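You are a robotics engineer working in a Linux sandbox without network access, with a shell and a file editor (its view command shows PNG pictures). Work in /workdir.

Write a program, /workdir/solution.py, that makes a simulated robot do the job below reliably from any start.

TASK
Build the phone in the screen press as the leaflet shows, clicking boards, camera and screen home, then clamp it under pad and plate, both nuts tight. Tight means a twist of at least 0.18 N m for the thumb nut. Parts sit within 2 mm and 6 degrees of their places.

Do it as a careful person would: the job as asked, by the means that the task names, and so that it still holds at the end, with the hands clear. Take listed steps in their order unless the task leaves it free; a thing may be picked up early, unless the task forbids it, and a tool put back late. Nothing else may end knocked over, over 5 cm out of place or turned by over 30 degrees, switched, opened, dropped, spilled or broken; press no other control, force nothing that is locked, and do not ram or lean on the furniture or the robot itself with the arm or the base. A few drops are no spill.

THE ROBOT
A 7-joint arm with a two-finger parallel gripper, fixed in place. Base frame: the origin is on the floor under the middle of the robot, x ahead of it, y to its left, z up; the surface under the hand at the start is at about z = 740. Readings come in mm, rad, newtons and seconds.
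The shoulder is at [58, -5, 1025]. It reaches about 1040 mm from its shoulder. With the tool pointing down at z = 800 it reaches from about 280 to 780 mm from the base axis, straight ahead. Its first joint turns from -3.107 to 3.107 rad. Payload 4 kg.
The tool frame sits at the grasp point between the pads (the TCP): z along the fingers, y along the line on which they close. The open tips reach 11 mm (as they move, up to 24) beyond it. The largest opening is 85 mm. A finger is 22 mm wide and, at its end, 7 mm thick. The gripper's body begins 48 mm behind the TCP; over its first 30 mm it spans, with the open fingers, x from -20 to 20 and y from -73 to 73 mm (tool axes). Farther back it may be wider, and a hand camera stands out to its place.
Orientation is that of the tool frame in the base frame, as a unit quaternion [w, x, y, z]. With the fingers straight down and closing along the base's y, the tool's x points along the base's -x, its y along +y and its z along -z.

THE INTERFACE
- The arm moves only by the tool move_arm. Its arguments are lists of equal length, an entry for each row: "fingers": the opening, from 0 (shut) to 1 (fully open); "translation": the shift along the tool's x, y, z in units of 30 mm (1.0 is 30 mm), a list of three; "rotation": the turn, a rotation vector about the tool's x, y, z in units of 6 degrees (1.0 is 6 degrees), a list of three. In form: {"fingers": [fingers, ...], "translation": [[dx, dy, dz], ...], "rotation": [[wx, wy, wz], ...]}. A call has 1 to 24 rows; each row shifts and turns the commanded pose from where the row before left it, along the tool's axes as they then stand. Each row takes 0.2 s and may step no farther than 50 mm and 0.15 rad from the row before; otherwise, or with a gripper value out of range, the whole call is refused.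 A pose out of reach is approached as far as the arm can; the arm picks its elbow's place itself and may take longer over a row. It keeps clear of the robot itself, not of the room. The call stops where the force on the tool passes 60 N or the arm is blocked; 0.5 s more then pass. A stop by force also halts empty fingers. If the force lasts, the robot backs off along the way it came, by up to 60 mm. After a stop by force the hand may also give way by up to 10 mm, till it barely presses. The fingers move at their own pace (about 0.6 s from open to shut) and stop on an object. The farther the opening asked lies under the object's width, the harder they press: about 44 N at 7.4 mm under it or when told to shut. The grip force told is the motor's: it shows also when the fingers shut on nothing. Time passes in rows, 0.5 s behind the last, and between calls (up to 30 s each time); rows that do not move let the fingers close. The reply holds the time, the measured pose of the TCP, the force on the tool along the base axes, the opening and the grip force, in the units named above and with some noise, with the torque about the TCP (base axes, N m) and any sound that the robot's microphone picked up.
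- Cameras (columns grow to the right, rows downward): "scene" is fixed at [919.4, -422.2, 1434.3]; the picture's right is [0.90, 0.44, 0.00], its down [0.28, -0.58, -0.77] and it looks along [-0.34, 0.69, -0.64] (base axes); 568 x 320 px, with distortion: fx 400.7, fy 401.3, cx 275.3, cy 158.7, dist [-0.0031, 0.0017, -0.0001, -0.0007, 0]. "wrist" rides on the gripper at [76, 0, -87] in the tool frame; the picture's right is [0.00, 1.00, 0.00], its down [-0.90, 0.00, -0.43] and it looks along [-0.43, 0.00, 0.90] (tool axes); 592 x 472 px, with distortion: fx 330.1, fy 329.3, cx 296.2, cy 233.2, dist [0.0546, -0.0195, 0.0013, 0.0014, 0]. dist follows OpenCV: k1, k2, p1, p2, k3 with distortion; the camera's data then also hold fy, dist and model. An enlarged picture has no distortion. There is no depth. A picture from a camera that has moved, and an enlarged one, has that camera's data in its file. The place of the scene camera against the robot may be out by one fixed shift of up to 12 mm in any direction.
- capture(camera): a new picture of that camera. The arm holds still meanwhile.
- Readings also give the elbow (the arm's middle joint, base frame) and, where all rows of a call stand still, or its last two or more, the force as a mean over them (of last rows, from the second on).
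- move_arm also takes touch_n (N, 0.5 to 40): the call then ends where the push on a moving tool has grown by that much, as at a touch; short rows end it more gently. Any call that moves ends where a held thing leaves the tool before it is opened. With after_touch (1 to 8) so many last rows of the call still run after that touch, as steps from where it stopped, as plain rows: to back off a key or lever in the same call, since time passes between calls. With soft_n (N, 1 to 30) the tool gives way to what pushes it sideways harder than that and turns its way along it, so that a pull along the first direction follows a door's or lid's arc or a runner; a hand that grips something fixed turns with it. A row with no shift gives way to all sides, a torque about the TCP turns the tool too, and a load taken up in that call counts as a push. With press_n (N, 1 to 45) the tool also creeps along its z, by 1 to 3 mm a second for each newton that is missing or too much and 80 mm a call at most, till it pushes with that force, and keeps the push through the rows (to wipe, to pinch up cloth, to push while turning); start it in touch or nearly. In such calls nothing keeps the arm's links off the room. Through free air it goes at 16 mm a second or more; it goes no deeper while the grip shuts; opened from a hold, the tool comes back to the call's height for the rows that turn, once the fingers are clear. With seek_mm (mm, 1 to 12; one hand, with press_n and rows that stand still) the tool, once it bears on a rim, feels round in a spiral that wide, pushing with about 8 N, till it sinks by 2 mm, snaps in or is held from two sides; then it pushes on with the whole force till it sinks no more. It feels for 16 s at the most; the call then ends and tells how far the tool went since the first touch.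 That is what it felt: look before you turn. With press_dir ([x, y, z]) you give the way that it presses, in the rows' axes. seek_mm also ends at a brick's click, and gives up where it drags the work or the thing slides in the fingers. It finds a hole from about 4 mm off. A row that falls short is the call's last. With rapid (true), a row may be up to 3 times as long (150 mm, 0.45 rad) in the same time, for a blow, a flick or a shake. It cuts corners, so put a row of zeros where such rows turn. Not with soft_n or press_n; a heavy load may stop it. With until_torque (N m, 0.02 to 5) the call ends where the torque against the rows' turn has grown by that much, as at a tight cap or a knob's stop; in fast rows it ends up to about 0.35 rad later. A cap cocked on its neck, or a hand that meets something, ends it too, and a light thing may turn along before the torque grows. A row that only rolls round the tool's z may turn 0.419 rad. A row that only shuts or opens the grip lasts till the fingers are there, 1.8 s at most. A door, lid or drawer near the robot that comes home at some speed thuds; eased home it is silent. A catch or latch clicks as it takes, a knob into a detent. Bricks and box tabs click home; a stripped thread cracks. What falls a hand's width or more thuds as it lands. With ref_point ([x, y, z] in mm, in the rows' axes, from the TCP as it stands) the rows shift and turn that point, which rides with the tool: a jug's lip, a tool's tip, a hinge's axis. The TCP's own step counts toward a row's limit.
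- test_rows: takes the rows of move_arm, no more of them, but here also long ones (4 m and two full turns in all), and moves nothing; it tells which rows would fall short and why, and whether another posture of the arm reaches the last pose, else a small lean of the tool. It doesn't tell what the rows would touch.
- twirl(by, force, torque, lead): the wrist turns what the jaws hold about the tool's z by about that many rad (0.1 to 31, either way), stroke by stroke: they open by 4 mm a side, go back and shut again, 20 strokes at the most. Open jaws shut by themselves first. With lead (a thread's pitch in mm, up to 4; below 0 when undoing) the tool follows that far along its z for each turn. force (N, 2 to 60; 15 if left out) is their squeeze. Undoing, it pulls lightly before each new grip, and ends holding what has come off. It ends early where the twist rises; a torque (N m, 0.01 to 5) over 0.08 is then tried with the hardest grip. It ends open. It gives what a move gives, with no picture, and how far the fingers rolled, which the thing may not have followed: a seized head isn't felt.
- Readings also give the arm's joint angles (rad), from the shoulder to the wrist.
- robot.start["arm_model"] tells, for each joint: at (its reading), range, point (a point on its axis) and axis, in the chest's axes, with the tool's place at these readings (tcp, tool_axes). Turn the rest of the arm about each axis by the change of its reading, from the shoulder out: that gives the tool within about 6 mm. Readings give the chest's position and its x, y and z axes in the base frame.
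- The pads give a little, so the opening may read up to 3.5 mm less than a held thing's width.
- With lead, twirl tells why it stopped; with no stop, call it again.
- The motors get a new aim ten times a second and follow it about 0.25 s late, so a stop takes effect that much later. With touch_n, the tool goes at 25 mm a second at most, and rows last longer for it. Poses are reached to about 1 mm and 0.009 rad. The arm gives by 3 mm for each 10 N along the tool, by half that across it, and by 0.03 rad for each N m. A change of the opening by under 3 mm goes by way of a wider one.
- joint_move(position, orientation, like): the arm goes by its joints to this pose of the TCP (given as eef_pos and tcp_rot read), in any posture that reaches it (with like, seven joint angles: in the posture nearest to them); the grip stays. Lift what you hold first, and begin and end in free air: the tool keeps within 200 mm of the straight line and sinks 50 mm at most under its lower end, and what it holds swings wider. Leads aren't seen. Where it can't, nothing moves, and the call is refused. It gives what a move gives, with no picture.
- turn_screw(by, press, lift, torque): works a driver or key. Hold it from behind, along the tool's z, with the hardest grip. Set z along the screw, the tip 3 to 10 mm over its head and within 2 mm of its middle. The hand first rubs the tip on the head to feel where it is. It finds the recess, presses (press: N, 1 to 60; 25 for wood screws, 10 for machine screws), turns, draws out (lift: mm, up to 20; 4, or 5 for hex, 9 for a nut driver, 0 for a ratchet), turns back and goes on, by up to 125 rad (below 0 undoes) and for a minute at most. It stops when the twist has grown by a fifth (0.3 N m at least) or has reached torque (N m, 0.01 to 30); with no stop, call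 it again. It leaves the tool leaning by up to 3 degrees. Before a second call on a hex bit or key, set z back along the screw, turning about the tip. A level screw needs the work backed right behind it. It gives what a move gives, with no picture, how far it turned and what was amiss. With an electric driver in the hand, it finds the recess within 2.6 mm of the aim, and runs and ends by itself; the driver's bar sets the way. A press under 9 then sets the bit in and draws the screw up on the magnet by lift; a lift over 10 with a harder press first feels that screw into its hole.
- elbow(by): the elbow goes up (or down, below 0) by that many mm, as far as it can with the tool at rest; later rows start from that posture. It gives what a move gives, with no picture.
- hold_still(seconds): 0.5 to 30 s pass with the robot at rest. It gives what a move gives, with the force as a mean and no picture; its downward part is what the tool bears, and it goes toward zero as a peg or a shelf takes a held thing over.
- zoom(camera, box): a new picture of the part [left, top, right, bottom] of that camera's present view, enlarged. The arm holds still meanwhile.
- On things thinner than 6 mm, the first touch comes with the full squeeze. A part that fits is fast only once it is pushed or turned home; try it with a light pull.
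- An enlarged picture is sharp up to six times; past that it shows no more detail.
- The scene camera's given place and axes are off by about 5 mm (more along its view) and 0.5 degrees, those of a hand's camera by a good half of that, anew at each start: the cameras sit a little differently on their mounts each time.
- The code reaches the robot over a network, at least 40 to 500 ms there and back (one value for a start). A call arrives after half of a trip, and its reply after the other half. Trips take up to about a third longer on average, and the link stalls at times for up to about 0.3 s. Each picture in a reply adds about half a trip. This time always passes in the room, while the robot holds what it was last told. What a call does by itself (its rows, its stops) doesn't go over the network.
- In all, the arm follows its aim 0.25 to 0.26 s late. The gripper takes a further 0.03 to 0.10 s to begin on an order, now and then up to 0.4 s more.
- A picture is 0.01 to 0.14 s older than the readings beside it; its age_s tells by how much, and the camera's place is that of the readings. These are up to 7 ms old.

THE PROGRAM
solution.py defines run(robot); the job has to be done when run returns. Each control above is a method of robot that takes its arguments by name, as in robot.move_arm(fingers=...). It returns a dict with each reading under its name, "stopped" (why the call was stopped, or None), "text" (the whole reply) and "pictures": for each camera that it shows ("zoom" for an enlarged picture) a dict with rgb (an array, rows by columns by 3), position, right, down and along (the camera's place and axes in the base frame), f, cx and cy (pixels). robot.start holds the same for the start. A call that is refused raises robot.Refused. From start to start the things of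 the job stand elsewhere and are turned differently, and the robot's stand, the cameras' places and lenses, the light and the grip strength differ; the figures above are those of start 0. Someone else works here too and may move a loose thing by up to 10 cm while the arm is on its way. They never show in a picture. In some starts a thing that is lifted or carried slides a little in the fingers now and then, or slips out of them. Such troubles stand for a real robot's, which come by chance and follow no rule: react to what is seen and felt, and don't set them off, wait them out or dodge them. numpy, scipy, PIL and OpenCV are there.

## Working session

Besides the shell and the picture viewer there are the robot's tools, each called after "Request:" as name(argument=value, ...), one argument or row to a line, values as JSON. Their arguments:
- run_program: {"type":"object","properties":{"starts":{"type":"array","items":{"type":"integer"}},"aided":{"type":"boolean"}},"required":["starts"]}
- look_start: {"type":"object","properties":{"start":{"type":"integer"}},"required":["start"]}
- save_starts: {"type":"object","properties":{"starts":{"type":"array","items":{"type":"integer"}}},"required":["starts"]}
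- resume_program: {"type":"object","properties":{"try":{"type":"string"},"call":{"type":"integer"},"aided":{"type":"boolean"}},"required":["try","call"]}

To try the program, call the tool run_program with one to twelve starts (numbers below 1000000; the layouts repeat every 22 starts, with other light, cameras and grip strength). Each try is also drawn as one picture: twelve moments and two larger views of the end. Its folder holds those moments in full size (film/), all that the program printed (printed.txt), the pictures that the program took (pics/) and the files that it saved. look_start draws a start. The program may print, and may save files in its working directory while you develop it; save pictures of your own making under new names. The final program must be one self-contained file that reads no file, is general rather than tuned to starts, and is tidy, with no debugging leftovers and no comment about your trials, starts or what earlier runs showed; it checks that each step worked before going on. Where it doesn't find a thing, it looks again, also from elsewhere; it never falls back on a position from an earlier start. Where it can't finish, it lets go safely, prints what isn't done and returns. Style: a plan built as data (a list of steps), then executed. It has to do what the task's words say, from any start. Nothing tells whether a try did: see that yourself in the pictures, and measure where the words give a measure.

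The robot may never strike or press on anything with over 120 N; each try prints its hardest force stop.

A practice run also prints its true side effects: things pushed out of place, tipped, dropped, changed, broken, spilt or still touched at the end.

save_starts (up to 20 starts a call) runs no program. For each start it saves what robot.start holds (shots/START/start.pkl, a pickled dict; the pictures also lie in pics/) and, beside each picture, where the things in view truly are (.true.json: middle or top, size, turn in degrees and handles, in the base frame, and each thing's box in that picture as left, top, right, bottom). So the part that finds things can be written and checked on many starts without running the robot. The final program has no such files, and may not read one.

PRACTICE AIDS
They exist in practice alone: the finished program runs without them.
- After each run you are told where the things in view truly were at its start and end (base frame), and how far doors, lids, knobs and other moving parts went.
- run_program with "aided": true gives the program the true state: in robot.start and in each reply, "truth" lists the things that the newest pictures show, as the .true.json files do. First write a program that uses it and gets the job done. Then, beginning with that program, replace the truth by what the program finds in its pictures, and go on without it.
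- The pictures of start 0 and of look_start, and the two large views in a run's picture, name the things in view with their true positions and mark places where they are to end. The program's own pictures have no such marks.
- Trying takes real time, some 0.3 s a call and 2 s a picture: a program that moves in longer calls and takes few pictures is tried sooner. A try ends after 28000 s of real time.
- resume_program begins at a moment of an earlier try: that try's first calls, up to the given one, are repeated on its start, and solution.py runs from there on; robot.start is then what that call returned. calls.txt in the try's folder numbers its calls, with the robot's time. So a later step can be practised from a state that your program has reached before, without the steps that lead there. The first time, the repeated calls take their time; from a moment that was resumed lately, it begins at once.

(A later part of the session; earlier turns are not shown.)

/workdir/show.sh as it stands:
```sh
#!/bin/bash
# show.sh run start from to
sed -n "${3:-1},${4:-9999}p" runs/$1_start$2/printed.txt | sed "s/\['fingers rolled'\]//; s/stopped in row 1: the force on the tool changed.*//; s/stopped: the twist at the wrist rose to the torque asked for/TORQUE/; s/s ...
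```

```bash
cd /workdir; cat src/10_geometry.py src/20_arm.py
```

```text
"""Build a phone in the screen press and clamp it under pad and plate.

Lengths are in mm and poses are 4x4 matrices in the base frame. The press, the
job board and every part have their x along the phone, toward its camera end,
their y away from the robot and their origin in the middle of their underside.
"""
import copy
import itertools
import math
import re
from dataclasses import dataclass, replace

import cv2
import numpy as np
from scipy.optimize import least_squares
from scipy.spatial.transform import Rotation


class Trouble(Exception):
    """A step did not work out."""


# ------------------------------------------------------------------ geometry

X, Y, Z = np.eye(3)
inverse = np.linalg.inv


def shift(x=0.0, y=0.0, z=0.0):
    pose = np.eye(4)
    pose[:3, 3] = x, y, z
    return pose


def spin(vector):
    pose = np.eye(4)
    pose[:3, :3] = cv2.Rodrigues(np.array(vector, float))[0]
    return pose


def turn(axis, degrees):
    return spin(np.asarray(axis, float) * math.radians(degrees))


def carry(pose, points):
    return np.asarray(points, float) @ pose[:3, :3].T + pose[:3, 3]


def place_of(pose):
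    return pose[:3, 3].copy()


def rotation_vector(pose):
    return Rotation.from_matrix(pose[:3, :3]).as_rotvec()


def difference(start, end):
    """The shift and the turn, along the base's axes, that lead from one pose to the other."""
    return np.r_[place_of(end) - place_of(start), rotation_vector(end @ inverse(start))]


def nudged(pose, step):
    return shift(*(place_of(pose) + step[:3])) @ spin(step[3:]) @ shift(*-place_of(pose)) @ pose


def angle_between(first, second):
    return math.degrees(np.linalg.norm(rotation_vector(inverse(first) @ second)))


def tilt_of(pose):
    return math.degrees(math.acos(np.clip(pose[2, 2], -1, 1)))


def swing_and_yaw(pose):
    """Split an orientation into a turn about the vertical and a later swing."""
    axis = np.cross(Z, pose[:3, 2])
    size = np.linalg.norm(axis)
    swing = axis / size * math.atan2(size, pose[2, 2]) if size > 1e-9 else np.zeros(3)
    return swing, heading_of((spin(-swing) @ pose)[:, 0])


def yaw_of(pose):
    return swing_and_yaw(pose)[1]


def heading_of(vector):
    return math.degrees(math.atan2(vector[1], vector[0]))


def level_pose(place, yaw):
    return shift(*place) @ turn(Z, yaw)


def wrap(degrees, period=360):
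    return (degrees + period / 2) % period - period / 2


def unit(vectors):
    return vectors / np.maximum(np.linalg.norm(vectors, axis=-1, keepdims=True), 1e-9)


def flat(vector):
    return vector * np.array([1.0, 1.0, 0.0])


def spaced(low, high, step):
    return np.linspace(low, high, max(2, math.ceil((high - low) / step) + 1))


def corners(xs, ys, zs):
    return np.array(list(itertools.product(xs, ys, zs)), float)


FLIP = turn(Y, 180)


def pointing_down(yaw):
    return turn(Z, yaw) @ FLIP


class Relief:
    """The heights of everything on the bench, as the top faces of boxes."""

    def __init__(self, floor, boxes):
        """Each box is the pose of its top face's middle with half its length and width."""
        self.floor = floor
        self.poses = np.array([pose for pose, _ in boxes]).reshape(-1, 4, 4)
        self.halves = np.array([half for _, half in boxes], float).reshape(-1, 2)

    def heights(self, points, margin=0.0):
        if not len(self.poses):
            return np.full(len(points), self.floor)
        origin, axes = self.poses[:, :3, 3], self.poses[:, :3, :3]
        dx = points[:, 0, None] - origin[:, 0]
        dy = points[:, 1, None] - origin[:, 1]
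        dz = -(dx * axes[:, 0, 2] + dy * axes[:, 1, 2]) / axes[:, 2, 2]
        inside, margin = True, np.reshape(margin, (-1, 1))
        for k in range(2):
            along = dx * axes[:, 0, k] + dy * axes[:, 1, k] + dz * axes[:, 2, k]
            inside = inside & (abs(along) < self.halves[:, k] + margin / axes[:, 2, 2] ** k)
        slope = np.hypot(axes[:, 0, 2], axes[:, 1, 2]) / axes[:, 2, 2]
        return np.where(inside, origin[:, 2] + dz + margin * slope, self.floor).max(axis=1, initial=self.floor)

    def clearance(self, points, margin=0.0):
        return float((points[:, 2] - self.heights(points, margin)).min())


# ----------------------------------------------------------------------- arm

FULL_GAP = 85.0
PAD_HALF_WIDTH = 11.0
PAD_THICKNESS = 7.0
ARM_STIFFNESS = 1.6
SPLAY = 0.25
THREAD_PITCH = 1.0


def tip_depth(gap):
    """How far the fingertips reach beyond the TCP; they swing on an arc."""
    return math.sqrt(55.0 ** 2 - (gap / 2 - 6.5) ** 2) - 30.85


def finger_boxes(gap):
    """Pads, their backs and their links, as x, y and z ranges in the tool frame."""
    tip, inner = tip_depth(gap), gap / 2
    one_side = [
        (PAD_HALF_WIDTH, (inner, inner + PAD_THICKNESS), (tip - 38, tip)),
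        (8, (inner + PAD_THICKNESS, inner + 14), (tip - 38, tip - 9)),
        (18, (inner, inner + 20), (tip - 60, tip - 38)),
        (12, (inner + 20, min(inner + 55, 75)), (-75, tip - 46)),
    ]
    return [((-half, half), sorted((side * near, side * far)), heights)
            for half, (near, far), heights in one_side for side in (1, -1)]


def finger_tips(gap):
    return np.vstack([corners(spaced(*xs, 4), spaced(*ys, 4), (zs[1], zs[1] - 6)) for xs, ys, zs in finger_boxes(gap)[:2]])


PALM = ((-20, 20), (-73, 73), (-78, -48))
BODY_BOXES = [
    PALM,
    ((-40, 40), (-40, 40), (-340, -70)),
    ((55, 100), (-18, 18), (-120, -76)),
    ((35, 78), (-50, 50), (-165, -125)),
    ((-60, -35), (-20, 20), (-110, -55)),
]


def box_skin(box, step):
    grid = corners(*(spaced(low, high, step) for low, high in box))
    on_face = [np.isclose(grid[:, k], end) for k in range(3) for end in box[k]]
    return grid[np.any(on_face, axis=0)]


BODY_POINTS = np.vstack([box_skin(box, 24) for box in BODY_BOXES])


def hand_points(gap):
    """Points all over the hand, each with the sideways margin that it needs."""
    boxes = finger_boxes(gap)
    groups = [(finger_tips(gap), 0.0),
              (np.vstack([box_skin(box, 8) for box in boxes[:4]]), 0.0),
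              (np.vstack([box_skin(box, 13) for box in boxes[4:]]), 5.0),
              (BODY_POINTS, 11.0)]
    return (np.vstack([points for points, _ in groups]),
            np.concatenate([np.full(len(points), margin) for points, margin in groups]))


class Arm:
    """Moves the tool and keeps track of its commanded and measured pose."""

    def __init__(self, robot):
        self.robot = robot
        model = robot.start["arm_model"]
        joints = np.array(model["point"]) + robot.start["chest position"]
        tcp = np.array(model["tcp"]) + robot.start["chest position"]
        self.shoulder = np.r_[joints[0, :2], joints[1, 2]]
        self.links = np.linalg.norm(np.diff([joints[1], joints[3], joints[5], tcp], axis=0), axis=1)
        self.opening = FULL_GAP
        self.dice = np.random.default_rng(0)
        self.snaps = self.pops = 0
        self.read(robot.start)
        self.aim = self.pose

    def read(self, reply):
        w, x, y, z = reply["tcp_rot"]
        self.pose = shift(*reply["eef_pos"])
        self.pose[:3, :3] = Rotation.from_quat([x, y, z, w]).as_matrix()
        self.gap = reply["finger_gap"]
        self.grip = reply["finger_force"]
        self.joints = np.array(reply["joint angles"])
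        self.force = np.array(reply.get("mean force", reply["contact_force"]))
        self.listen(reply)
        return reply

    def listen(self, reply):
        """Count the clips that are heard to take and to let go."""
        heard = " ".join(re.findall(r"heard: (.*)", reply["text"]))
        self.snaps += heard.count("snap")
        self.pops += heard.count("pop")

    def posture(self, pose, near=None):
        """Joint angles with the elbow up, or None if the pose is out of reach."""
        upper, fore, hand = self.links
        wrist = place_of(pose) - hand * pose[:3, 2] - self.shoulder
        span = np.linalg.norm(wrist)
        if not 290 < span < upper + fore - 4:
            return None
        heading = math.atan2(wrist[1], wrist[0])
        lean = math.acos(wrist[2] / span) - math.acos((upper ** 2 + span ** 2 - fore ** 2) / (2 * upper * span))
        bend = math.pi - math.acos((upper ** 2 + fore ** 2 - span ** 2) / (2 * upper * fore))
        rest = (spin(Z * heading) @ spin(Y * (lean + bend))).T @ pose @ turn(Z, 180)
        angles = np.array([-math.atan2(rest[1, 2], rest[0, 2]), math.acos(np.clip(rest[2, 2], -1, 1)),
                           -math.atan2(rest[2, 1], -rest[2, 0])])
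        choices = np.array([angles, angles * (1, -1, 1) + (math.pi, 0, math.pi)])
        middle = np.zeros(3) if near is None else near[4:]
        choices = middle + wrap(choices - middle, 2 * math.pi)
        cost = abs(choices - middle) @ ((1, 0, 0) if near is None else (1, 1, 1))
        return np.r_[-heading, lean, 0, bend, choices[cost.argmin()]]

    @staticmethod
    def within_limits(joints, spare=0.0):
        """The wrist also has to stay bent downward, or it would wind itself up."""
        return (joints is not None and joints[5] * math.cos(joints[4]) > 0.2
                and bool(np.all(abs(joints[4:]) < np.array([2.9, 2.0, 2.95]) - spare)))

    def reaches(self, pose, lift=45.0):
        postures = [self.posture(shift(z=height) @ pose) for height in (0, lift)]
        return all(self.within_limits(joints, (0, 0.02, 0.15)) for joints in postures)

    def course(self, start, goal, bow):
        """Poses along a line that bows toward the robot, turning the way round that the wrist allows."""
        swing0, yaw0 = swing_and_yaw(start @ FLIP)
        swing1, yaw1 = swing_and_yaw(goal @ FLIP)
        short = wrap(yaw1 - yaw0)
        inward = -unit(flat(place_of(start) + place_of(goal)))
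        options = []
        for twist in (short, short - math.copysign(360, short)):
            angle = math.hypot(math.radians(twist), np.linalg.norm(swing1 - swing0))
            distance = np.linalg.norm(place_of(goal) - place_of(start)) + 4 * bow
            count = max(1, math.ceil(max(distance / 12, angle / 0.065)))
            poses = [shift(*(place_of(start) * (1 - u) + place_of(goal) * u + 4 * u * (1 - u) * bow * inward))
                     @ spin(swing0 * (1 - u) + swing1 * u) @ pointing_down(yaw0 + twist * u)
                     for u in np.linspace(0, 1, count + 1)]
            joints, strain = self.joints, 0.0
            for pose in poses:
                found = self.posture(pose, joints)
                joints = joints if found is None else found
                strain += max(0.0, abs(joints[6]) - 2.95)
            options.append((strain + 1e-3 * abs(twist), poses))
        return min(options, key=lambda option: option[0])[1]

    def follow(self, poses, rest=0, **options):
        """Send one row per pose, then `rest` rows that stand still."""
        poses = list(poses) + [poses[-1]] * rest
        for first in range(0, len(poses), 24):
            batch = [self.aim] + poses[first:first + 24]
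            steps = [inverse(a) @ b for a, b in zip(batch, batch[1:])]
            reply = self.read(self.robot.move_arm(
                fingers=[self.opening / FULL_GAP] * len(steps),
                translation=[(place_of(step) / 30).tolist() for step in steps],
                rotation=[(np.degrees(rotation_vector(step)) / 6).tolist() for step in steps],
                **options))
            self.aim = batch[-1]
            if reply["stopped"] or "out of reach" in reply["text"] or "press_n" in options:
                self.resume_from(batch[0], batch[-1], reply)
                break
        return reply

    def resume_from(self, start, goal, reply):
        """Where the commanded pose lies after a call that was cut short."""
        if "on the row's line" in (reply["stopped"] or "") and angle_between(start, goal) < 0.5:
            line = unit(place_of(goal) - place_of(start))
            self.aim = shift(*(line * (line @ (place_of(self.pose) - place_of(start))))) @ start
        else:
            self.aim = self.pose

    def line(self, goal, step=20.0, rest=0, **options):
        """A short straight move."""
        change = inverse(self.aim) @ goal
        count = max(1, math.ceil(max(np.linalg.norm(place_of(change)) / step, angle_between(self.aim, goal) / 6)))
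        poses = [self.aim @ shift(*(place_of(change) * u)) @ spin(rotation_vector(change) * u)
                 for u in np.arange(1, count + 1) / count]
        return self.follow(poses, rest, **options)

    def rise(self, height, **options):
        return self.line(shift(z=height) @ self.aim, **options)

    def travel(self, goal, relief, load=None, headroom=10.0):
        """Go up, across and down, with hand and load clear of everything."""
        points, margins = hand_points(self.gap)
        margins = margins + 6
        if load is not None:
            points, margins = np.vstack([points, load]), np.r_[margins, np.full(len(load), 8.0)]
        ways = []
        for bow in (0, 70, 160):
            course = self.course(self.aim, goal, bow)
            lacks = np.array([headroom - relief.clearance(carry(pose, points), margins) for pose in course])
            heights = np.array([pose[2, 3] for pose in course])
            cruise = (heights + lacks).max() if lacks.max() > 0 else 0.0
            across = [shift(z=max(0.0, cruise - height)) @ pose for pose, height in zip(course, heights)]
            faults = np.mean([not self.within_limits(self.posture(pose), (0, 0, -9)) for pose in across[1:]])
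            ways.append((faults, course, across))
            if not faults:
                break
        _, course, across = min(ways, key=lambda way: way[0])
        pace = 3 if angle_between(across[0], across[1]) < 2.6 else 2
        reply = self.follow(self.climb(course[0], across[0]) + across[:0:-pace][::-1]
                            + self.climb(across[-1], course[-1]), rest=2)
        if reply["stopped"] or np.linalg.norm(place_of(self.pose) - place_of(goal)) > 8:
            raise Trouble("the arm was stopped on its way: " + (reply["stopped"] or "out of reach"))
        self.aim = nudged(self.aim, 0.3 * difference(self.aim, self.pose))

    @staticmethod
    def climb(start, goal):
        rise = goal[2, 3] - start[2, 3]
        if abs(rise) < 0.1:
            return []
        count = math.ceil(abs(rise) / 20)
        return [start] + [shift(z=rise * (k + 1) / count) @ start for k in range(count)] + [goal]

    def settle(self, goal, across=0.3, upright=0.45, tries=30):
        """Creep onto a pose. The joints move in small steps, so the aim is varied till one fits."""
        outward = unit(flat(place_of(goal) - self.shoulder))
        axes = np.array([np.cross(Z, outward), outward, Z])
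        tip = Z * tip_depth(self.gap)
        offset, roll = np.zeros(3), np.zeros(3)
        for attempt in range(tries):
            self.line(nudged(goal, np.r_[offset @ axes, roll[[1, 0, 2]] * (1, 1, 0) @ axes]))
            miss = axes @ (carry(self.pose, tip) - carry(goal, tip))
            off = abs(miss) > np.array([across, across, upright]) * (1 + attempt / tries)
            if not off.any():
                break
            off[1:] = off[1:].any()
            lag = axes @ (place_of(self.pose) - place_of(self.aim))
            self.aim = shift(*(off * lag * np.where(abs(lag) > 1.2, 0.7, 1 / min(attempt + 3, 6)) @ axes)) @ self.aim
            offset[off] = self.dice.uniform(-0.2, 0.2, off.sum())
            roll[off] = self.dice.uniform(-0.004, 0.004, off.sum())

    def set_gap(self, opening):
        self.opening = float(np.clip(opening, 0, FULL_GAP))
        return self.follow([self.aim], rest=2)

    def open_clear(self, relief):
        """Rise until the fingers can open wide, and open them."""
        hands = [hand_points(gap) for gap in np.linspace(self.gap, FULL_GAP, 6)]
        lack = 6 - min(relief.clearance(carry(self.aim, points), margins + 4) for points, margins in hands)
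        if lack > 0:
            self.rise(min(lack, 60))
        self.set_gap(FULL_GAP)

    def rest_force(self):
        self.follow([self.aim], rest=2)
        return self.force

    def tip(self):
        return carry(self.pose, Z * tip_depth(self.gap))

    def touch_down(self, depth, force=3.5):
        """Go down until something is felt; tells whether it was."""
        return bool(self.rise(-depth, step=40, touch_n=force)["stopped"])

    def bear(self, force, rest_force):
        """Push down with that force, easing off sideways so that the work is not dragged."""
        inward = unit(flat(self.shoulder - place_of(self.pose)))
        for _ in range(10):
            push = self.force - rest_force
            if push[2] > 0.9 * force:
                break
            down = min(max((force - push[2]) / ARM_STIFFNESS, 0.8), 5.0)
            aside = np.clip(flat(push) / (3 * ARM_STIFFNESS), -1, 1) + inward * down * SPLAY
            self.line(shift(*(aside - Z * down)) @ self.aim, rest=2)

    def back_off(self, height):
        """Come away upward from a push, by the way in which the arm springs back."""
        self.line(shift(z=0.5) @ shift(*(place_of(self.pose) - place_of(self.aim))) @ self.aim)
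        self.rise(height)

    def twirl(self, angle):
        """Run a nut down by that angle; tells whether it ran freely all the way."""
        while angle > 0.3:
            reply = self.read(self.robot.twirl(by=min(angle, 31), force=20, lead=THREAD_PITCH, torque=0.08))
            note('   twirl', angle, brief(reply))
            self.aim, self.opening = self.pose, min(self.gap, FULL_GAP)
            if "stopped" in reply["text"] or reply["fingers rolled"] < 0.2:
                return False
            angle -= reply["fingers rolled"]
        return True

    def wring(self, limit):
        """Turn what is gripped by 60 degrees or to that twist; gives the greatest twist and how far the jaws were forced."""
        twists, gaps = [0.0], [self.gap]
        while len(twists) <= 8 and twists[-1] < limit:
            reply = self.follow([self.aim @ turn(Z, 7.5) @ shift(z=THREAD_PITCH * 7.5 / 360)], rest=2)
            twists.append(reply["wrist_torque"][2])
            gaps.append(self.gap)
        note('   wring', np.array(twists[1:]), np.array(gaps).round(1), self.snaps, self.pops)
        return max(twists), max(gaps - np.minimum.accumulate(gaps))
```

```bash
cd /workdir; cat src/50_bench.py; cat dev_tail.py; cat build.sh sum.sh
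```

```text
# --------------------------------------------------------------------- bench

NOMINAL_TABLE = 740.0
PRESS_ON_BOARD = shift(0, 40, BOARD_THICKNESS)
EASY_REACH = 720.0


@dataclass(eq=False)
class Thing:
    """A thing as last seen.

    `model` is the side of it that is up. `grounded`: it lies level on something
    whose height is known. `fitted`: it is in its place. `doubted`: it was missed
    when the hand came for it. `tumbled`: it may have turned over. `missed_at`:
    where it was seen but could not be picked up.
    """
    name: str
    model: Model
    pose: np.ndarray = None
    grounded: bool = False
    fitted: bool = False
    doubted: bool = False
    tumbled: bool = False
    missed_at: tuple = ()

    @property
    def middle(self):
        return self.model.middle(self.pose)

    @property
    def sides(self):
        """The sides that may be up, its face first."""
        return [MODELS[self.name.rstrip(" 12")], *OTHER_SIDES.get(self.name, ())]

    @property
    def face_up(self):
        return self.model is self.sides[0]


class Bench:
    """Where everything was last seen."""

    def __init__(self, names):
        self.things = {name: Thing(name, MODELS[name.rstrip(" 12")]) for name in ("press", *names)}
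        self.press = self.things["press"]
        self.press.fitted = True
        self.board = self.leaflet = None

    def known(self, *without):
        return [thing for thing in self.things.values() if thing.pose is not None and thing not in without]

    def relief(self, *without):
        boxes = [MODELS["board"].top(self.board), self.leaflet]
        boxes += [(self.board @ shift(x, y, BOARD_THICKNESS + height), half) for (x, y), half, height in BLOCKS.values()]
        if self.press not in without:
            boxes += [top_box(self.press.pose, xs, ys, BRACKET_TOP) for xs, ys in BRACKETS]
            boxes += [(self.press.pose @ shift(side * STUD_X, 0, STUD_TOP), (4, 4)) for side in (1, -1)]
        return Relief(self.board[2, 3], boxes + [box for thing in self.known(*without) for box in thing.model.tops(thing.pose)])

    def higher(self, thing, pose):
        """The things that would hide parts of it, if it lay there."""
        return [other for other in self.known(thing) if other.middle[2] > thing.model.middle(pose)[2] + 1]

    def lying_on(self, thing):
        top = Relief(-math.inf, [thing.model.top(thing.pose)])
        return [other for other in self.known(thing)
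                if -4.5 < top.clearance(carry(other.pose, other.model.hull(4)), -0.5) < 8]

    def free_spots(self, thing):
        """Level poses on the board with room for the thing, the roomy and handy ones first."""
        cell = 4.0
        xs, ys = (np.arange(-half, half + 1, cell) for half in MODELS["board"].size[:2] / 2)
        grid = carry(self.board, corners(xs, ys, [BOARD_THICKNESS]))
        taken = abs(self.relief(thing).heights(grid, cell / 2) - grid[:, 2]) > 0.5
        spots = []
        for yaw, border, penalty in [(yaw, *room) for yaw in (0, 90) for room in ((38, 0), (24, 60), (13, 220), (4, 500))]:
            size = (thing.model.size[:2] + 2 * border)[::-1 if yaw == 0 else 1]
            blocked = cv2.dilate(taken.reshape(len(xs), -1).astype(np.uint8),
                                 np.ones(tuple(np.ceil(size[::-1] / cell).astype(int) | 1), np.uint8),
                                 borderType=cv2.BORDER_CONSTANT, borderValue=1)
            for point in grid[blocked.ravel() == 0]:
                far = max(np.linalg.norm(flat(point)) - EASY_REACH, 0)
                spots.append((penalty + np.linalg.norm(point - thing.middle) + 6 * far, yaw, point))
        chosen = []
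        for _, yaw, point in sorted(spots, key=lambda spot: spot[0]):
            if len(chosen) < 24 and all(yaw != other or np.linalg.norm(point - place) > 25 for other, place in chosen):
                chosen.append((yaw, point))
        return [level_pose(point, yaw_of(self.board) + yaw) for yaw, point in chosen]


class Eyes:
    """Aims the hand camera and takes its pictures."""

    def __init__(self, robot, arm, bench):
        self.robot, self.arm, self.bench = robot, arm, bench
        self.lens = View(robot.start["pictures"]["wrist"])
        self.camera = inverse(arm.pose) @ self.lens.told
        self.frame = np.array(self.lens.rgb.shape[1::-1])
        self.mount = np.eye(4)
        self.gains = np.ones(3)

    def pixels(self, tool, points):
        self.lens.pose = tool @ self.camera @ self.mount
        return self.lens.project(np.asarray(points, float))

    def snap(self, points=None):
        """A picture, enlarged so that it just holds the points."""
        if points is None:
            reply = self.robot.capture(camera="wrist")
        else:
            pixels = np.clip(self.pixels(self.arm.pose, points), 0, self.frame)
            half = self.frame / 2 * np.clip((np.ptp(pixels, axis=0) / self.frame).max(), 1 / 5, 0.95)
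            middle = np.clip((pixels.min(axis=0) + pixels.max(axis=0)) / 2, half, self.frame - half)
            box = np.r_[middle - half, middle + half].astype(int).tolist()
            reply = self.robot.zoom(camera="wrist", box=box)
        view = View(reply["pictures"]["wrist" if points is None else "zoom"], self.mount, self.gains)
        self.arm.pose = view.told @ inverse(self.camera)
        self.arm.listen(reply)
        for box in finger_boxes(self.arm.gap) + [PALM]:
            view.hide(self.arm.pose, box, 0.4)
        return view

    def tool_for(self, eye, yaw, lean):
        tool = pointing_down(yaw) @ turn(Y, lean)
        return shift(*(eye - carry(tool, place_of(self.camera)))) @ tool

    def overview(self, eye, point):
        """A picture from high above all things, from as near to that place as the arm gets."""
        for pull in range(0, 330, 30):
            nearer = eye - pull * unit(flat(eye))
            sight = unit(point - nearer)
            lean = math.degrees(math.acos(self.camera[2, 2]) - math.acos(-sight[2]))
            tool = self.tool_for(nearer, heading_of(sight), lean)
            if self.arm.reaches(tool, 0):
                break
        self.arm.travel(tool, Relief(NOMINAL_TABLE + LEAFLET[1] - 30, []))
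        return self.snap()

    def vantages(self, point, distance, prefer):
        """Two tool poses that show the point from its left and right, turned as nearly like `prefer` as may be."""
        relief = self.bench.relief()
        hand, margins = hand_points(self.arm.gap)
        options = [(angle_between(pointing_down(yaw) @ turn(Y, lean), prefer) + 2 * abs(lean) + 90 * (0.3 - ahead),
                    yaw, lean, ahead)
                   for yaw in yaw_of(prefer @ FLIP) + np.arange(0, 360, 15)
                   for lean in (0, 15, 30, 45, -15) for ahead in (0.3, 0.0, -0.2, 0.55)]
        for _, yaw, lean, ahead in sorted(options, key=lambda option: option[0] + 999 * (option[3] > 0.3)):
            eyes = point + carry(pointing_down(yaw), distance * np.array([(ahead, 0.36, -1), (ahead, -0.36, -1)]))
            poses = [self.tool_for(eye, yaw, lean) for eye in eyes]
            sights = np.vstack([np.linspace(point + Z * 12, eye, 30)[6:] for eye in eyes])
            if (0.18 < self.pixels(poses[0], point)[1] / self.frame[1] < 0.56
                    and all(self.arm.reaches(pose, 10) for pose in poses)
                    and all(relief.clearance(carry(pose, hand), margins + 8) > 10 for pose in poses)
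                    and relief.clearance(sights) > 0):
                return sorted(poses, key=lambda pose: np.linalg.norm(place_of(pose) - place_of(self.arm.aim)))
        raise Trouble("there is no place from which to look")

    def look(self, point, radius, aside=0.0):
        """Two enlarged pictures of a disc round the point; `aside` turns the camera from its usual heading."""
        if self.arm.opening < FULL_GAP:
            self.arm.open_clear(self.bench.relief())
        prefer = pointing_down(yaw_of(self.bench.board) - 90 + aside)
        views = []
        for pose in self.vantages(point, np.clip(2.3 * radius, 170, 360), prefer):
            self.arm.travel(pose, self.bench.relief())
            views.append(self.snap(point + circle(radius, 0, 12)))
        return views




# ---- dev
import traceback
NAMES={'phone housing':'housing','card reader':'card reader','loudspeaker':'speaker','vibration motor':'motor','phone battery':'battery','foam pad':'pad','pressure plate':'plate','main board':'main board','charging board':'charging board','selfie camera':'camera','new screen':'screen','thumb nut':'nut','screen press':'press','blue job board':'board'}
np.set_printoptions(precision=2,suppress=True,linewidth=170)
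DEV=dict(truth=[],time=0,calls=0,pics=0)
def note(*a): print(*[round(float(x),2) if isinstance(x,(float,np.floating)) else x for x in a])
def desc(pose): return f"{place_of(pose)} yaw {yaw_of(pose):.1f} tilt {tilt_of(pose):.1f}"
def brief(r):
    keys=('time','eef_pos','tcp_rot','contact_force','wrist_torque','finger_gap','finger_force','joint angles','elbow','chest','mean force','truth','joints allow')
    return ' | '.join(l for l in r['text'].split('\n') if l and not l.startswith(keys))[:300]
def clock(): return f"t={DEV['time']:.0f} calls={DEV['calls']} pics={DEV['pics']}"
def against_truth(thing,pose):
    T=[t for t in DEV['truth'] if NAMES.get(t['name'])==thing.name.rstrip(' 12')]
    if not T: return f'at {thing.model.middle(pose).round(1)} tilt {tilt_of(pose):.0f}'
    m=thing.model.middle(pose); t=min(T,key=lambda t:np.linalg.norm(m-t['centre']))
    return f"err {(m-t['centre']).round(1)} yaw {0 if 'nut' in thing.name else wrap(yaw_of(pose)-t['yaw'],180 if thing.model.symmetric else 360):.0f} tilt {tilt_of(pose):.0f}/{t['tilt']}"
class Spy:
    def __init__(s,r): s.r=r; s.start=r.start; s.Refused=r.Refused
    def __getattr__(s,n):
        def call(**k):
            o=getattr(s.r,n)(**k); DEV['calls']+=1; DEV['time']=o.get('time',DEV['time'])
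            DEV['now']=o.get('truth',[])
            if n in('zoom','capture'): DEV['truth']=o.get('truth',[]); DEV['pics']+=1
            b=brief(o)
            if n=='move_arm' and ('heard' in b or o['stopped'] and 'touch_n' not in k or 'left' in b or 'reach' in b): print('    !',DEV['calls'],b)
            return o
        return call
_run=run
def run(robot):
    _run(Spy(robot)); print(clock())
#!/bin/bash
# dev: with notes; final: notes stripped
cd /workdir
if [ "$1" = final ]; then cat src/*.py | grep -v -E '^\s*note\(' > solution.py; else cat src/*.py dev_tail.py $1 > solution.py; fi
python -c "import solution" && wc -l solution.py
#!/bin/bash
# sum.sh run : troubles and odd values only
for d in runs/$1_start*; do echo "## $d $(tail -2 $d/printed.txt | tr '\n' ' ' | cut -c1-150)"
python - $d/printed.txt <<'PY'
import sys,re
step='';prev=None
for l in open(sys.argv[1]):
    l=l.rstrip(); n=[float(x) for x in re.findall(r'-?\d+\.?\d*',re.sub(r'nut [12]','nut',l))]
    show=False
    if l.startswith('=='): step=l[3:].split(' t=')[0]; continue
    if re.match(r'(seat|run down|tighten|get bear|letting|looking|withdraw|Traceback|\w*Error)',l): show=True
    elif l.startswith('    !') and not re.search('snap|left the tool',l): show=True
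    elif l.startswith('  look'):
        show=n[0]<0.42 or ('err' in l and max(map(abs,n[1:4]))>2.6)
    elif l.startswith(('  comb','  drag','   ring','   rub')): show=not l.startswith(('   rub','   ring')) or l[:7]!=prev
    elif l.startswith('   gauge'): show=n[0]<0.4 or max(abs(n[1]),abs(n[2]))>1.6
    elif l.startswith('   check'): show=n[0]<0.35 or max(abs(n[1]),abs(n[2]))>0.9
    elif l.startswith('  pick'): show=n[0]<0.35
    elif l.startswith('  review'): show=n[0]<0.4 or max(abs(n[1]),abs(n[2]))>1.5
    if show: print(f" {step[-14:]:>14s}|",l.strip().replace('stopped in row','row').replace('; the commanded pose is now the measured one','').replace('the arm was stopped on its way: ','')[:125])
    prev=l[:7]
PY
done
```

```bash
cd /workdir; cat t_ident.py; sed -n '/^def flat_grips/,/^def rolling/p' src/70_hands.py; ps aux | grep -v grep | grep -E "t_ident|bash" | head; cat /tmp/true.txt
```

```text
from droplib import *
import sys
from multiprocessing import Pool
cv2.setNumThreads(1)
C=drop_cases(); rng=np.random.default_rng(1); INV={v:k for k,v in NAMES.items()}
def finder_of(c):
    b=Bench(THINGS); b.board=c['board']; b.leaflet=(shift(9e3),(1,1))
    for k in ('press','housing'): b.things[k].pose=c['poses'][k]
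    return Finder(None,None,b,None)
def one(j):
    k,n=j; c=C[k]; f=finder_of(c); th=f.bench.things[n]; th.tumbled=True; t0=time.time()
    pose,q,side=f.identify(th,views_of(c),level_pose(c['guess']-Z*2.5,-45),25)
    return k,n,c['truth']['tilt'],side.middle(pose)-c['truth']['centre'],tilt_of(pose),q,time.time()-t0,pose,th.sides.index(side)
if sys.argv[1]=='true': jobs=[(c['k'],c['name']) for c in C]
else:
    jobs=[]
    for n in list(OTHER_SIDES)+['battery','screen']:
        r=MODELS[n].radius
        ks=[c['k'] for c in C if c['tag']=='dropped' and c['name']!=n and (MODELS[c['name']].radius<20)==(r<20) and np.linalg.norm((c['guess']-c['poses']['press'][:3,3])[:2])<125
            and all(np.linalg.norm((np.array(t['centre'])-c['guess'])[:2])>45+r for t in c['all'] if t['name']==INV[n])]
        jobs+=[(int(k),n) for k in rng.permutation(ks)[:int(sys.argv[1])]]
if __name__=='__main__':
    with Pool(2) as p: R=p.map(one,jobs,1)
    pickle.dump(R,open('/tmp/R.pkl','wb'))
    for k,n,t,e,tt,q,dt,p,s in R:
        if sys.argv[1]=='true':
            want=0 if t<65 else 1 if t>115 else 2
            if min(s,2)!=want or np.linalg.norm(e)>2.6 or abs(tt-(t,180-t,abs(t-90))[want])>7 or q<0.5: print(k,n,t,'side',s,e.round(1),round(tt),'q',round(q,2))
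        elif q>0.25: print(k,n,'side',s,round(tt),'q',round(q,2))
    print(len(R),'time',np.mean([r[6] for r in R]).round(1),max(r[6] for r in R))
def flat_grips(model, depths, leans=(0,)):
    """Grips across a flat thing, with the fingertips that far down its sides, the best first."""
    grips = []
    for quarter, lean, (rank, depth) in itertools.product(range(4), leans, enumerate(depths)):
        length, width = model.size[quarter % 2], model.size[(quarter + 1) % 2]
        angle = math.radians(lean)
        low_corner = PAD_HALF_WIDTH * math.cos(angle) * np.clip(lean / 25, -0.8, 0.8)
        height = model.size[2] - depth + PAD_HALF_WIDTH * abs(math.sin(angle))
        shifts = (0, 4.3, -4.3) if length < 30 else length * np.array([0, 0.15, -0.15, 0.3, -0.3])
        for along in shifts if width + SPREAD < FULL_GAP else ():
            tool = (shift(z=height) @ pointing_down(90 * quarter) @ shift(x=along + low_corner) @ turn(Y, lean)
                    @ shift(z=-tip_depth(width)))
            grips.append(Grip(inverse(tool), width, np.eye(4), rank + abs(lean) / 10 + 6 * abs(along) / length))
    return sorted(grips, key=lambda grip: grip.cost)


def rolling_grips(model):
agent      439  0.0  0.1   6092  5148 ?        Ss   Dec21   0:00 bash /dev/fd/3
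agent     7789  0.0  0.0   5832  2696 ?        S    05:01   0:00 bash /dev/fd/3
agent     8058  0.0  0.0   6092  3340 ?        S    05:04   0:00 bash /dev/fd/3
agent     8059  0.0  0.0   5832  2788 ?        S    05:04   0:00 bash /dev/fd/3
```

```bash
cd /workdir; ./show.sh 024 73 2>/dev/null | grep -n -E "pop|snap|== |unclipped|Not done" | head -70
```

```text
1:== get bearings t=0 calls=0 pics=0
91:== seat (housing) t=669 calls=329 pics=156
102:== seat (housing) t=720 calls=353 pics=163
110:== seat (housing) t=770 calls=388 pics=168
117:== seat (main board) t=796 calls=405 pics=172
126:== seat (main board) t=835 calls=429 pics=179
140:== seat (main board) t=918 calls=479 pics=189
143:    ! 487 heard: snap | 
148:== seat (card reader) t=949 calls=500 pics=193
156:== seat (card reader) t=984 calls=524 pics=198
168:== seat (camera) t=1053 calls=575 pics=205
176:    ! 618 heard: snap | 
181:== seat (charging board) t=1122 calls=628 pics=212
189:== seat (charging board) t=1156 calls=649 pics=217
210:    ! 768 heard: snap | 
215:== seat (motor) t=1382 calls=780 pics=236
227:== seat (speaker) t=1443 calls=825 pics=243
237:    ! 859 heard: pop
240:== seat (battery) t=1497 calls=865 pics=250
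253:== seat (battery) t=1564 calls=904 pics=258
265:== seat (screen) t=1619 calls=942 pics=265
272:== seat (screen) t=1651 calls=963 pics=270
287:    ! 1022 heard: snap | 
295:== seat (pad) t=1800 calls=1049 pics=293
306:== seat (plate) t=1867 calls=1098 pics=300
314:== seat (plate) t=1906 calls=1124 pics=305
326:== run down (nut 1) t=1970 calls=1170 pics=314
334:== run down (nut 1) t=1997 calls=1188 pics=319
360:== run down (nut 2) t=2279 calls=1309 pics=356
376:== tighten t=2511 calls=1392 pics=368
404:tighten: a part has come unclipped under the plate
406:== tighten t=3235 calls=1854 pics=384
424:tighten: a part has come unclipped under the plate
426:== tighten t=3568 calls=2090 pics=400
445:tighten: a part has come unclipped under the plate
447:Not done: tighten
```

```bash
cd /workdir; sed -n 181,240p runs/024_start73/printed.txt | cut -c1-200; sed -n 850,862p runs/024_start73/calls.txt | cut -c1-260; grep -l "pop" runs/*/printed.txt; grep -h -B3 -A1 "heard: pop" runs/*/printed.txt | cut -c1-160 | head -80
```

```text
== seat (charging board) t=1122 calls=628 pics=212
  look charging board q 0.68 err [ 0.1  0.3 -0.3] yaw 0 tilt 1/0 
       level q 0.68 dz -0.17 tilt 0.73 err [ 0.   0.2 -0.5] yaw 0 tilt 0/0
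  pick charging board q 0.52 moved [ 0.11  0.24 -0.  ] skew 0.0 slant 0.0 cost 1.34
   closed 22.1 21.1 [-0.14 -0.    0.31] [ 0.02  0.24 -0.01]
    ! let go in row 8 of 10 z 57
seat (charging board): the arm was stopped on its way: dropped on purpose
  review press q 0.69 [ 0.17 -0.04  0.   -0.    0.    0.03]
== seat (charging board) t=1156 calls=649 pics=217
  look charging board q 0.37 err [ -6.2 105.7  24.6] yaw -109 tilt 36/180 
  look charging board q 0.42 err [ -4.9 112.3  26.7] yaw -9 tilt 6/180 
  comb charging board [(0.56, array([479., 341., 744.])), (0.22, array([459., 449., 746.])), (0.21, array([470., 445., 761.])), (0.2, array([547., 409., 770.]))]
  look charging board q 0.64 err [-0.3  0.1 -1.2] yaw -0 tilt 2/180 side
       level q 0.73 dz 0.66 tilt 1.63 err [-0.2  0.4 -0.5] yaw 0 tilt 0/180
  aside charging board to [150.  20.   6.] yaw 90.0 tilt 0.0
  pick charging board q 0.73 moved [ 0.3  -0.21  0.  ] skew 0.0 slant 0.0 cost 0.0
   closed 19.7 25.5 [0.79 0.   0.25] [0.03 0.01 0.13]
  look charging board q 0.65 err [-0.3  0.5 -1.4] yaw 1 tilt 1/180 side
       level q 0.75 dz 0.93 tilt 0.78 err [ 0.1  0.5 -0.5] yaw 1 tilt 0/180
  aside charging board to [147.84  21.25  17.25] yaw -120.0 tilt 93.0
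  pick charging board q 0.86 moved [-1.34  0.86  0.  ] skew 0.0 slant 43.0 cost 0
   closed 19.2 21.6 [ 0.58  0.   -0.1 ] [-0.18  0.26 -0.2 ]
  look charging board q 0.67 err [-0.6 -0.3 -0.2] yaw -0 tilt 3/0 
       level q 0.63 dz -0.32 tilt 2.8 err [-0.6 -0.4 -0.5] yaw 0 tilt 0/0
  pick charging board q 0.74 moved [-0.07 -0.37 -0.  ] skew 0.0 slant 0.0 cost 1.34
   closed 21.9 20.9 [ 0.47  0.   -0.12] [-0.1  -0.05  0.12]
   gauge q 0.38 [ 0.52  0.13  0.16  0.15 -1.12  0.46] err [ 0.1 -0.2 -0.2] yaw -0 tilt 1/0
   base housing q 0.54 [0.39 0.45 0.27] lack 0.25
   down [0.75 0.24 1.06] slack 1.85 [-0.7  0.5  1.7]
    ! 768 heard: snap | stopped in row 1: the force on the tool changed by as much as was asked; the commanded pose now lies on the row's line, as far along as the tool got
   touch [-1.27  0.67  0.25] [-1.74 -0.52  3.88] 3
   push [-1.26  0.63  0.15] [-0.39 -0.18  7.97] 3
  review press q 0.68 [-0.09 -0.11  0.   -0.    0.   -0.04]
   check charging board q 0.73 [0.05 0.02]
== seat (motor) t=1382 calls=780 pics=236
  look motor q 0.85 err [-0.3  0.  -0.5] yaw -0 tilt 2/0 
       level q 0.83 dz 0.04 tilt 2.29 err [-0.3 -0.  -0.5] yaw 0 tilt 0/0
  pick motor q 0.78 moved [ 0.09 -0.2  -0.  ] skew 0.0 slant 0.0 cost 2.1
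   closed 19.5 23.1 [ 0.01 -0.   -0.1 ] [ 0.02 -0.01  0.01]
   gauge q 0.7 [-0.49  0.09  0.37 -0.09  0.61 -0.03] err [-1.1 -1.3 -1.3] yaw -1 tilt 1/4
   base housing q 0.6 [-0.01 -0.04  0.03] lack 1.25
   down [0.17 0.5  0.87] slack 1.85 [-0.8  0.5  0.3]
   touch [ 0.78 -0.5   0.25] [-0.63 -0.61  3.07] 3
   push [ 0.69 -0.41  0.05] [ 0.72 -0.44  8.28] 3
  review press q 0.74 [ 0.22  0.05 -0.    0.    0.   -0.  ]
   check motor q 0.83 [0.21 0.01]
== seat (speaker) t=1443 calls=825 pics=243
  look speaker q 0.78 err [-0.6  0.4  0. ] yaw 0 tilt 0/0 
       level q 0.78 dz -0.52 tilt 0.2 err [-0.7  0.3 -0.5] yaw 0 tilt 0/0
  pick speaker q 0.74 moved [ 0.06 -0.01  0.  ] skew 0.0 slant 0.0 cost 1.59
   closed 19.6 25.4 [-0.89 -0.    0.3 ] [-0.25 -0.15  0.12]
   gauge q 0.55 [ 0.05  0.17  0.52 -0.    0.1  -1.6 ] err [-0.2 -0.4 -0.4] yaw 1 tilt 0/1
   base housing q 0.88 [-0.04  0.03 -0.01] lack 1.25
   down [0.31 0.77 0.79] slack 1.85 [ 1.3 -0.9  1. ]
   touch [-0.13 -0.3  -0.15] [-0.83 -0.87  3.47] 3
   push [-0.06 -0.22 -0.15] [-0.15 -0.75  7.07] 3
    ! 859 heard: pop
  review press q 0.68 [-0.13  0.15  0.   -0.    0.    0.01]
   check speaker q 0.79 [-0.49  0.26]
== seat (battery) t=1497 calls=865 pics=250
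850 1476.3 s move_arm
851 1477.5 s move_arm
852 1479.1 s move_arm
853 1480.8 s move_arm
854 1482.3 s move_arm
855 1483.7 s move_arm
856 1485.2 s move_arm
857 1486.7 s move_arm
858 1488.1 s move_arm
859 1489.2 s move_arm
860 1490.2 s move_arm
861 1492.3 s move_arm
862 1494.0 s move_arm
runs/018_start2/printed.txt
runs/019_start1/printed.txt
runs/019_start3/printed.txt
runs/019_start6/printed.txt
runs/019_start7/printed.txt
runs/019_start8/printed.txt
runs/019_start9/printed.txt
runs/020_start3/printed.txt
runs/024_start67/printed.txt
runs/024_start73/printed.txt
   twirl 6.11 0.08 fingers rolled: 6.109 | strokes: 3 ['fingers rolled']
   nut on stud q 0.63 [81.56  0.44  0.6 ] 0.78 err [-1.5 -0.5  0.8] yaw 0 tilt 1/0
== tighten t=1227 calls=870 pics=155
   twirl 12 0.08 heard: pop | fingers rolled: 5.201 | strokes: 3 | stopped: it has come off its thread and is still held ['fingers rolled']
   twirl 12 0.08 heard: snap | fingers rolled: 0.192 | strokes: 1 | stopped: it has come off its thread and is still held ['fingers rolled']
    ! 915 heard: pop
   twirl 12 0.16 fingers rolled: 0.192 | strokes: 1 | stopped: it has come off its thread and is still held ['fingers rolled']
--
   twirl 12 0.25 fingers rolled: 0.192 | strokes: 1 | stopped: it has come off its thread and is still held ['fingers rolled']
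   twirl 12 0.25 fingers rolled: 0.192 | strokes: 1 | stopped: it has come off its thread and is still held ['fingers rolled']
   twirl 12 0.25 heard: snap | fingers rolled: 0.192 | strokes: 1 | stopped: it has come off its thread and is still held ['fingers rolled']
    ! 1248 heard: pop
   twirl 12 0.25 fingers rolled: 0.017 | strokes: 1 | stopped: it has come off its thread and is still held ['fingers rolled']
   twirl 12 0.25 fingers rolled: 0.192 | strokes: 1 | stopped: it has come off its thread and is still held ['fingers rolled']
   twirl 12 0.25 heard: snap | fingers rolled: 0.192 | strokes: 1 | stopped: it has come off its thread and is still held ['fingers rolled']
    ! 1301 heard: pop
   twirl 12 0.25 fingers rolled: 0.192 | strokes: 1 | stopped: it has come off its thread and is still held ['fingers rolled']
--
   twirl 12 0.25 fingers rolled: 0.192 | strokes: 1 | stopped: it has come off its thread and is still held ['fingers rolled']
   twirl 12 0.25 fingers rolled: 0.192 | strokes: 1 | stopped: it has come off its thread and is still held ['fingers rolled']
   twirl 12 0.25 heard: snap | fingers rolled: 0.192 | strokes: 1 | stopped: it has come off its thread and is still held ['fingers rolled']
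    ! 1475 heard: pop
tighten: the nuts do not come tight
--
   twirl 12 0.25 fingers rolled: 0.192 | strokes: 1 | stopped: it has come off its thread and is still held ['fingers rolled']
   twirl 12 0.25 fingers rolled: 0.192 | strokes: 1 | stopped: it has come off its thread and is still held ['fingers rolled']
   twirl 12 0.25 heard: snap | fingers rolled: 0.192 | strokes: 1 | stopped: it has come off its thread and is still held ['fingers rolled']
    ! 1625 heard: pop
   twirl 12 0.25 fingers rolled: 0.192 | strokes: 1 | stopped: it has come off its thread and is still held ['fingers rolled']
   twirl 12 0.25 heard: snap | fingers rolled: 0.192 | strokes: 1 | stopped: it has come off its thread and is still held ['fingers rolled']
    ! 1680 heard: pop
   twirl 12 0.25 fingers rolled: 0.017 | strokes: 1 | stopped: it has come off its thread and is still held ['fingers rolled']
--
   twirl 12 0.25 fingers rolled: 0.192 | strokes: 1 | stopped: it has come off its thread and is still held ['fingers rolled']
   twirl 12 0.25 fingers rolled: 0.035 | strokes: 1 | stopped: it has come off its thread and is still held ['fingers rolled']
   twirl 12 0.25 heard: snap | fingers rolled: 0.192 | strokes: 1 | stopped: it has come off its thread and is still held ['fingers rolled']
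    ! 1871 heard: pop
   twirl 12 0.25 fingers rolled: 0.192 | strokes: 1 | stopped: it has come off its thread and is still held ['fingers rolled']
--
       level q 0.58 dz 1.83 tilt 1.12 err [0.9 0.5 2.9] yaw -1 tilt 0/0
  aside camera to [146.  60.   6.] yaw -90.0 tilt 0.0
  pick camera q 0.84 moved [ 0.51  0.96 -0.  ] skew 0.0 slant 14.02 cost 5.37
    ! 468 heard: pop
   closed 11.1 1.4 [-0.37 -0.   -0.45] [ 1.01 -0.56  0.98]
--
   twirl 12.57 0.08 fingers rolled: 12.566 | strokes: 5 ['fingers rolled']
   nut on stud q 0.61 [81.45  0.37  4.04] 1.2 err [ 0.7 -0.1  0.2] yaw 0 tilt 1/0
   twirl 21.63 0.08 fingers rolled: 16.232 | strokes: 6 ['fingers rolled']
   twirl 5.4 0.08 heard: pop | fingers rolled: 4.712 | strokes: 3 | stopped: it has come off its thread and is still held ['fingers rolled']
   nut on stud q 0.63 [81.93  0.06  0.95] 0.28 err [ 0.8 -0.4  0.1] yaw 0 tilt 0/0
--
   open pos [634.7 214.3 825.1] F [ 0.2  -0.06 -0.07] T [ 0.02 -0.01 -0.01] gap 40.2 ff 0.0 t 1448 | 
nut 1 0.25 at pos [519.  329.7 823.7] F [ 0.26 -0.11 -0.15] T [-0.01  0.   -0.03] gap 36.0 ff 0.1 t 1458 | 
   twirl pos [518.5 330.1 823.7] F [0.  1.5 0.8] T [ 0.03  0.   -0.05] gap 25.3 ff 36.8 t 1461 | heard: snap | fingers rolled: 0.192 | strokes: 1 | stopped: it 
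   still pos [518.5 330.1 823.7] F [-0.2   0.23 -0.13] T [ 0.03  0.   -0.03] gap 25.3 ff 36.7 t 1463 | heard: pop
   pic off 890 [('phone housing', [576.0, 272.0, 769.0], 0), ('foam pad', [576.0, 273.0, 780.0], 0), ('pressure plate', [576.0, 272.0, 788.0], 0), ('new screen'
--
   pic before 922 [('phone housing', [612.0, 379.0, 769.0], 0), ('foam pad', [611.0, 379.0, 780.0], 0), ('pressure plate', [612.0, 379.0, 788.0], 0), ('new scre
nut 1 0.06 at pos [553.5 436.7 824.1] F [ 0.1  -0.15 -0.02] T [0. 0. 0.] gap 36.9 ff 0.0 t 1753 | 
   shut pos [553.5 436.7 824.1] F [ 0.06 -0.06  0.18] T [-0.05 -0.05  0.03] gap 25.0 ff 34.8 t 1755 | 
    ! 934 heard: pop
    -0.02/0/0 0.01/-0/0 -0.01/-0/0 0.02/1/2 0.04/2/0 -0.01/1/0 0.02/-0/2 0.06/-1/1 -0.01/0/0 0.00/-0/2 0.01/0/2 0.06/-0/3 0.04/0/3 0.09/0/3
--
   open pos [669.1 320.  823.2] F [-0.27  0.11  0.17] T [-0.01  0.01  0.  ] gap 40.0 ff 0.1 t 1813 | 
nut 1 0.14 at pos [554.  436.5 823.3] F [0.11 0.04 0.07] T [ 0.03 -0.03 -0.01] gap 36.1 ff 0.1 t 1838 | 
   shut pos [553.6 436.3 823.3] F [-0.99 -0.57  0.34] T [-0.03  0.06 -0.05] gap 25.4 ff 34.6 t 1840 | 
    ! 995 heard: pop
    0.04/0/3 0.10/-0/3 0.07/1/5 0.07/0/3 0.08/-0/2 0.14/2/2 0.13/1/4 0.11/1/4 0.09/2/4 0.16/0/2
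--
   after 288.1700009070233 pos [446.6 472.4 824.3] F [0.45 2.55 0.12] T [-0.04  0.04 -0.02] gap 25.0 ff 19.5 t 1340 | 
nut 1 0.06 at pos [446.9 471.  824.6] F [-0.08  0.03  0.34] T [-0.01  0.   -0.01] gap 36.5 ff 0.1 t 1350 | 
   shut pos [447.5 471.3 824.8] F [0.75 0.26 0.03] T [-0.01  0.04 -0.01] gap 26.1 ff 19.3 t 1352 | 
    ! 906 heard: pop | stopped in row 22: the torque grew by the amount asked; the commanded pose is now the measured one
   roll 414 pos [447.1 471.8 824.5] F [-0.3 -0.7 -0.7] T [ 0.   -0.05 -0.02] gap 24.9 ff 17.8 t 1360 | heard: pop | stopped in row 22: the torque grew by the am
   after 413.5189373938194 pos [447.1 471.8 824.5] F [ 0.1  -0.5  -0.13] T [0.   0.03 0.02] gap 24.9 ff 18.6 t 1361 | 
--
   twirl 12.57 0.08 fingers rolled: 12.566 | strokes: 5 ['fingers rolled']
   nut on stud q 0.67 [82.04 -0.26  4.51] 0.92 err [-0.6 -1.4  0.7] yaw 0 tilt 1/0
   twirl 24.55 0.08 fingers rolled: 15.882 | strokes: 6 ['fingers rolled']
   twirl 8.66 0.08 heard: pop | fingers rolled: 3.142 | strokes: 2 | stopped: it has come off its thread and is still held ['fingers rolled']
```

```bash
cd /workdir; ls runs/024_start73 runs/024_start73/film | head -30; grep -n -B8 -A14 "heard: pop" runs/024_start67/printed.txt | cut -c1-170; sed -n 400,447p runs/024_start73/printed.txt | cut -c1-200 | grep -v wring
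```

```text
runs/024_start73:
calls.txt
film
film.png
pics
printed.txt
solution.py

runs/024_start73/film:
00_0s.png
01_69s.png
02_191s.png
03_318s.png
04_631s.png
05_965s.png
06_1320s.png
07_1807s.png
08_2543s.png
09_2978s.png
10_3478s.png
11_3916s.png
281-== tighten t=1398 calls=921 pics=216
282-  review press q 0.39 [ 0.4  -0.09 -0.    0.   -0.   -0.04]
283-   nut heights [1.8  1.75]
284-   twirl 10.05 fingers rolled: 10.053 | strokes: 5
285-   twirl 9.73 fingers rolled: 9.739 | strokes: 4
286-   nut heights [0.24 0.34]
287-   wring [ 0.    0.02  0.01  0.    0.    0.02 -0.06  0.03] [26.7 26.7 26.7 26.7 26.7 26.7 26.7 26.7 26.7] 4 0
288-   wring [-0.04  0.01  0.04  0.02 -0.01 -0.05  0.01  0.01] [26.6 26.6 26.6 26.6 26.6 26.6 26.6 26.6 26.6] 4 0
289:    ! 1092 heard: pop
290-   wring [0.08 0.07 0.06 0.08 0.07 0.12 0.11 0.06] [24.9 24.9 24.9 24.9 24.9 24.9 24.9 24.9 24.9] 4 1
291-    ! 1103 heard: snap
292-   wring [0.03 0.16 0.15 0.07 0.13 0.14 0.13 0.08] [26.5 26.5 26.5 26.5 26.5 26.5 26.5 26.5 26.5] 5 1
293-   wring [-0.03  0.07  0.1   0.22  0.25  0.29  0.26  0.18] [26.9 26.  24.8 25.1 25.1 25.1 25.1 25.1 26.3] 5 1
294-  review press q 0.44 [ 0.09  0.31 -0.    0.   -0.    0.05]
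295-   wring [0.32 0.22 0.23 0.14 0.29 0.3  0.18 0.19] [25.2 25.2 25.2 25.2 25.2 25.2 25.2 25.2 25.2] 5 1
296-   wring [ 0.25  0.28  0.25  0.26  0.14 -0.05 -0.08 -0.09] [25.8 25.3 25.3 25.5 26.4 26.4 26.4 26.2 25.2] 5 1
297-  review press q 0.39 [-0.23  0.22 -0.    0.   -0.    0.09]
298-   wring [-0.08  0.24  0.22  0.21  0.34  0.22  0.24  0.12] [26.3 25.7 25.5 25.5 25.5 25.5 25.5 25.7 26.6] 5 1
299-  review press q 0.43 [ 0.26  0.15 -0.    0.   -0.   -0.1 ]
300-   wring [ 0.04 -0.15  0.3   0.37  0.12  0.16 -0.01  0.07] [26.7 26.1 25.3 25.3 25.3 26.2 26.7 26.7 26. ] 5 1
301-  review press q 0.37 [-0.15 -0.3  -0.    0.   -0.   -0.08]
302-   wring [ 0.3   0.17  0.16  0.11  0.08 -0.09  0.16  0.31] [25.4 25.4 26.6 26.8 26.8 26.4 25.7 25.2 25.2] 5 1
303-  review press q 0.39 [ 0.01  0.08 -0.    0.   -0.   -0.05]
  review press q 0.45 [-0.26 -0.05 -0.    0.   -0.    0.02]
   nut heights [-0.35 -0.35]
   touch [-1.64 -1.78 -0.35] [-1.97 -0.65  3.68] 4
   push [-1.57 -1.76 -0.55] [-1.39 -1.88 28.73] 4
tighten: a part has come unclipped under the plate
  review press q 0.43 [ 0.15  0.17  0.   -0.   -0.    0.03]
== tighten t=3235 calls=1854 pics=384
  review press q 0.34 [ 0.13 -0.12  0.    0.    0.   -0.05]
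   nut heights [-0.3  -0.45]
  review press q 0.45 [ 0.13 -0.03 -0.    0.   -0.   -0.04]
  review press q 0.33 [-0.51 -0.08 -0.    0.   -0.   -0.32]
  review press q 0.3 [ 0.1  -0.29  0.    0.    0.    0.01]
  review press q 0.53 [-0.17  0.47  0.   -0.    0.    0.04]
  review press q 0.36 [ 0.   -0.12 -0.    0.   -0.   -0.09]
  review press q 0.31 [-0.17 -0.18  0.   -0.    0.   -0.21]
   nut heights [-0.5 -0.6]
   touch [ 0.08 -0.55 -0.35] [-0.54 -1.09  3.34] 4
   push [ 0.02 -0.56 -0.55] [-0.22 -0.78 30.73] 4
tighten: a part has come unclipped under the plate
  review press q 0.35 [-0.08 -0.06 -0.    0.   -0.   -0.02]
== tighten t=3568 calls=2090 pics=400
  review press q 0.4 [ 0.08  0.16 -0.    0.   -0.    0.  ]
   nut heights [-0.61 -0.51]
  review press q 0.42 [-0.12  0.01  0.   -0.    0.   -0.03]
  review press q 0.31 [-0.14 -0.06  0.   -0.    0.   -0.  ]
  review press q 0.42 [-0.16 -0.31 -0.    0.   -0.   -0.31]
  review press q 0.49 [ 0.99  0.82  0.   -0.    0.   -1.  ]
  review press q 0.46 [-0.08  0.14  0.   -0.    0.   -0.04]
  review press q 0.48 [ 0.23  0.01  0.   -0.    0.   -0.02]
   nut heights [-0.5 -0.5]
   touch [ 1.16  0.83 -0.55] [ 0.81 -0.71  3.62] 4
   push [ 1.06  0.81 -0.65] [-0.86 -0.86 28.43] 4
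tighten: a part has come unclipped under the plate
  review press q 0.33 [-0.16  0.23  0.   -0.    0.   -0.01]
Not done: tighten
```

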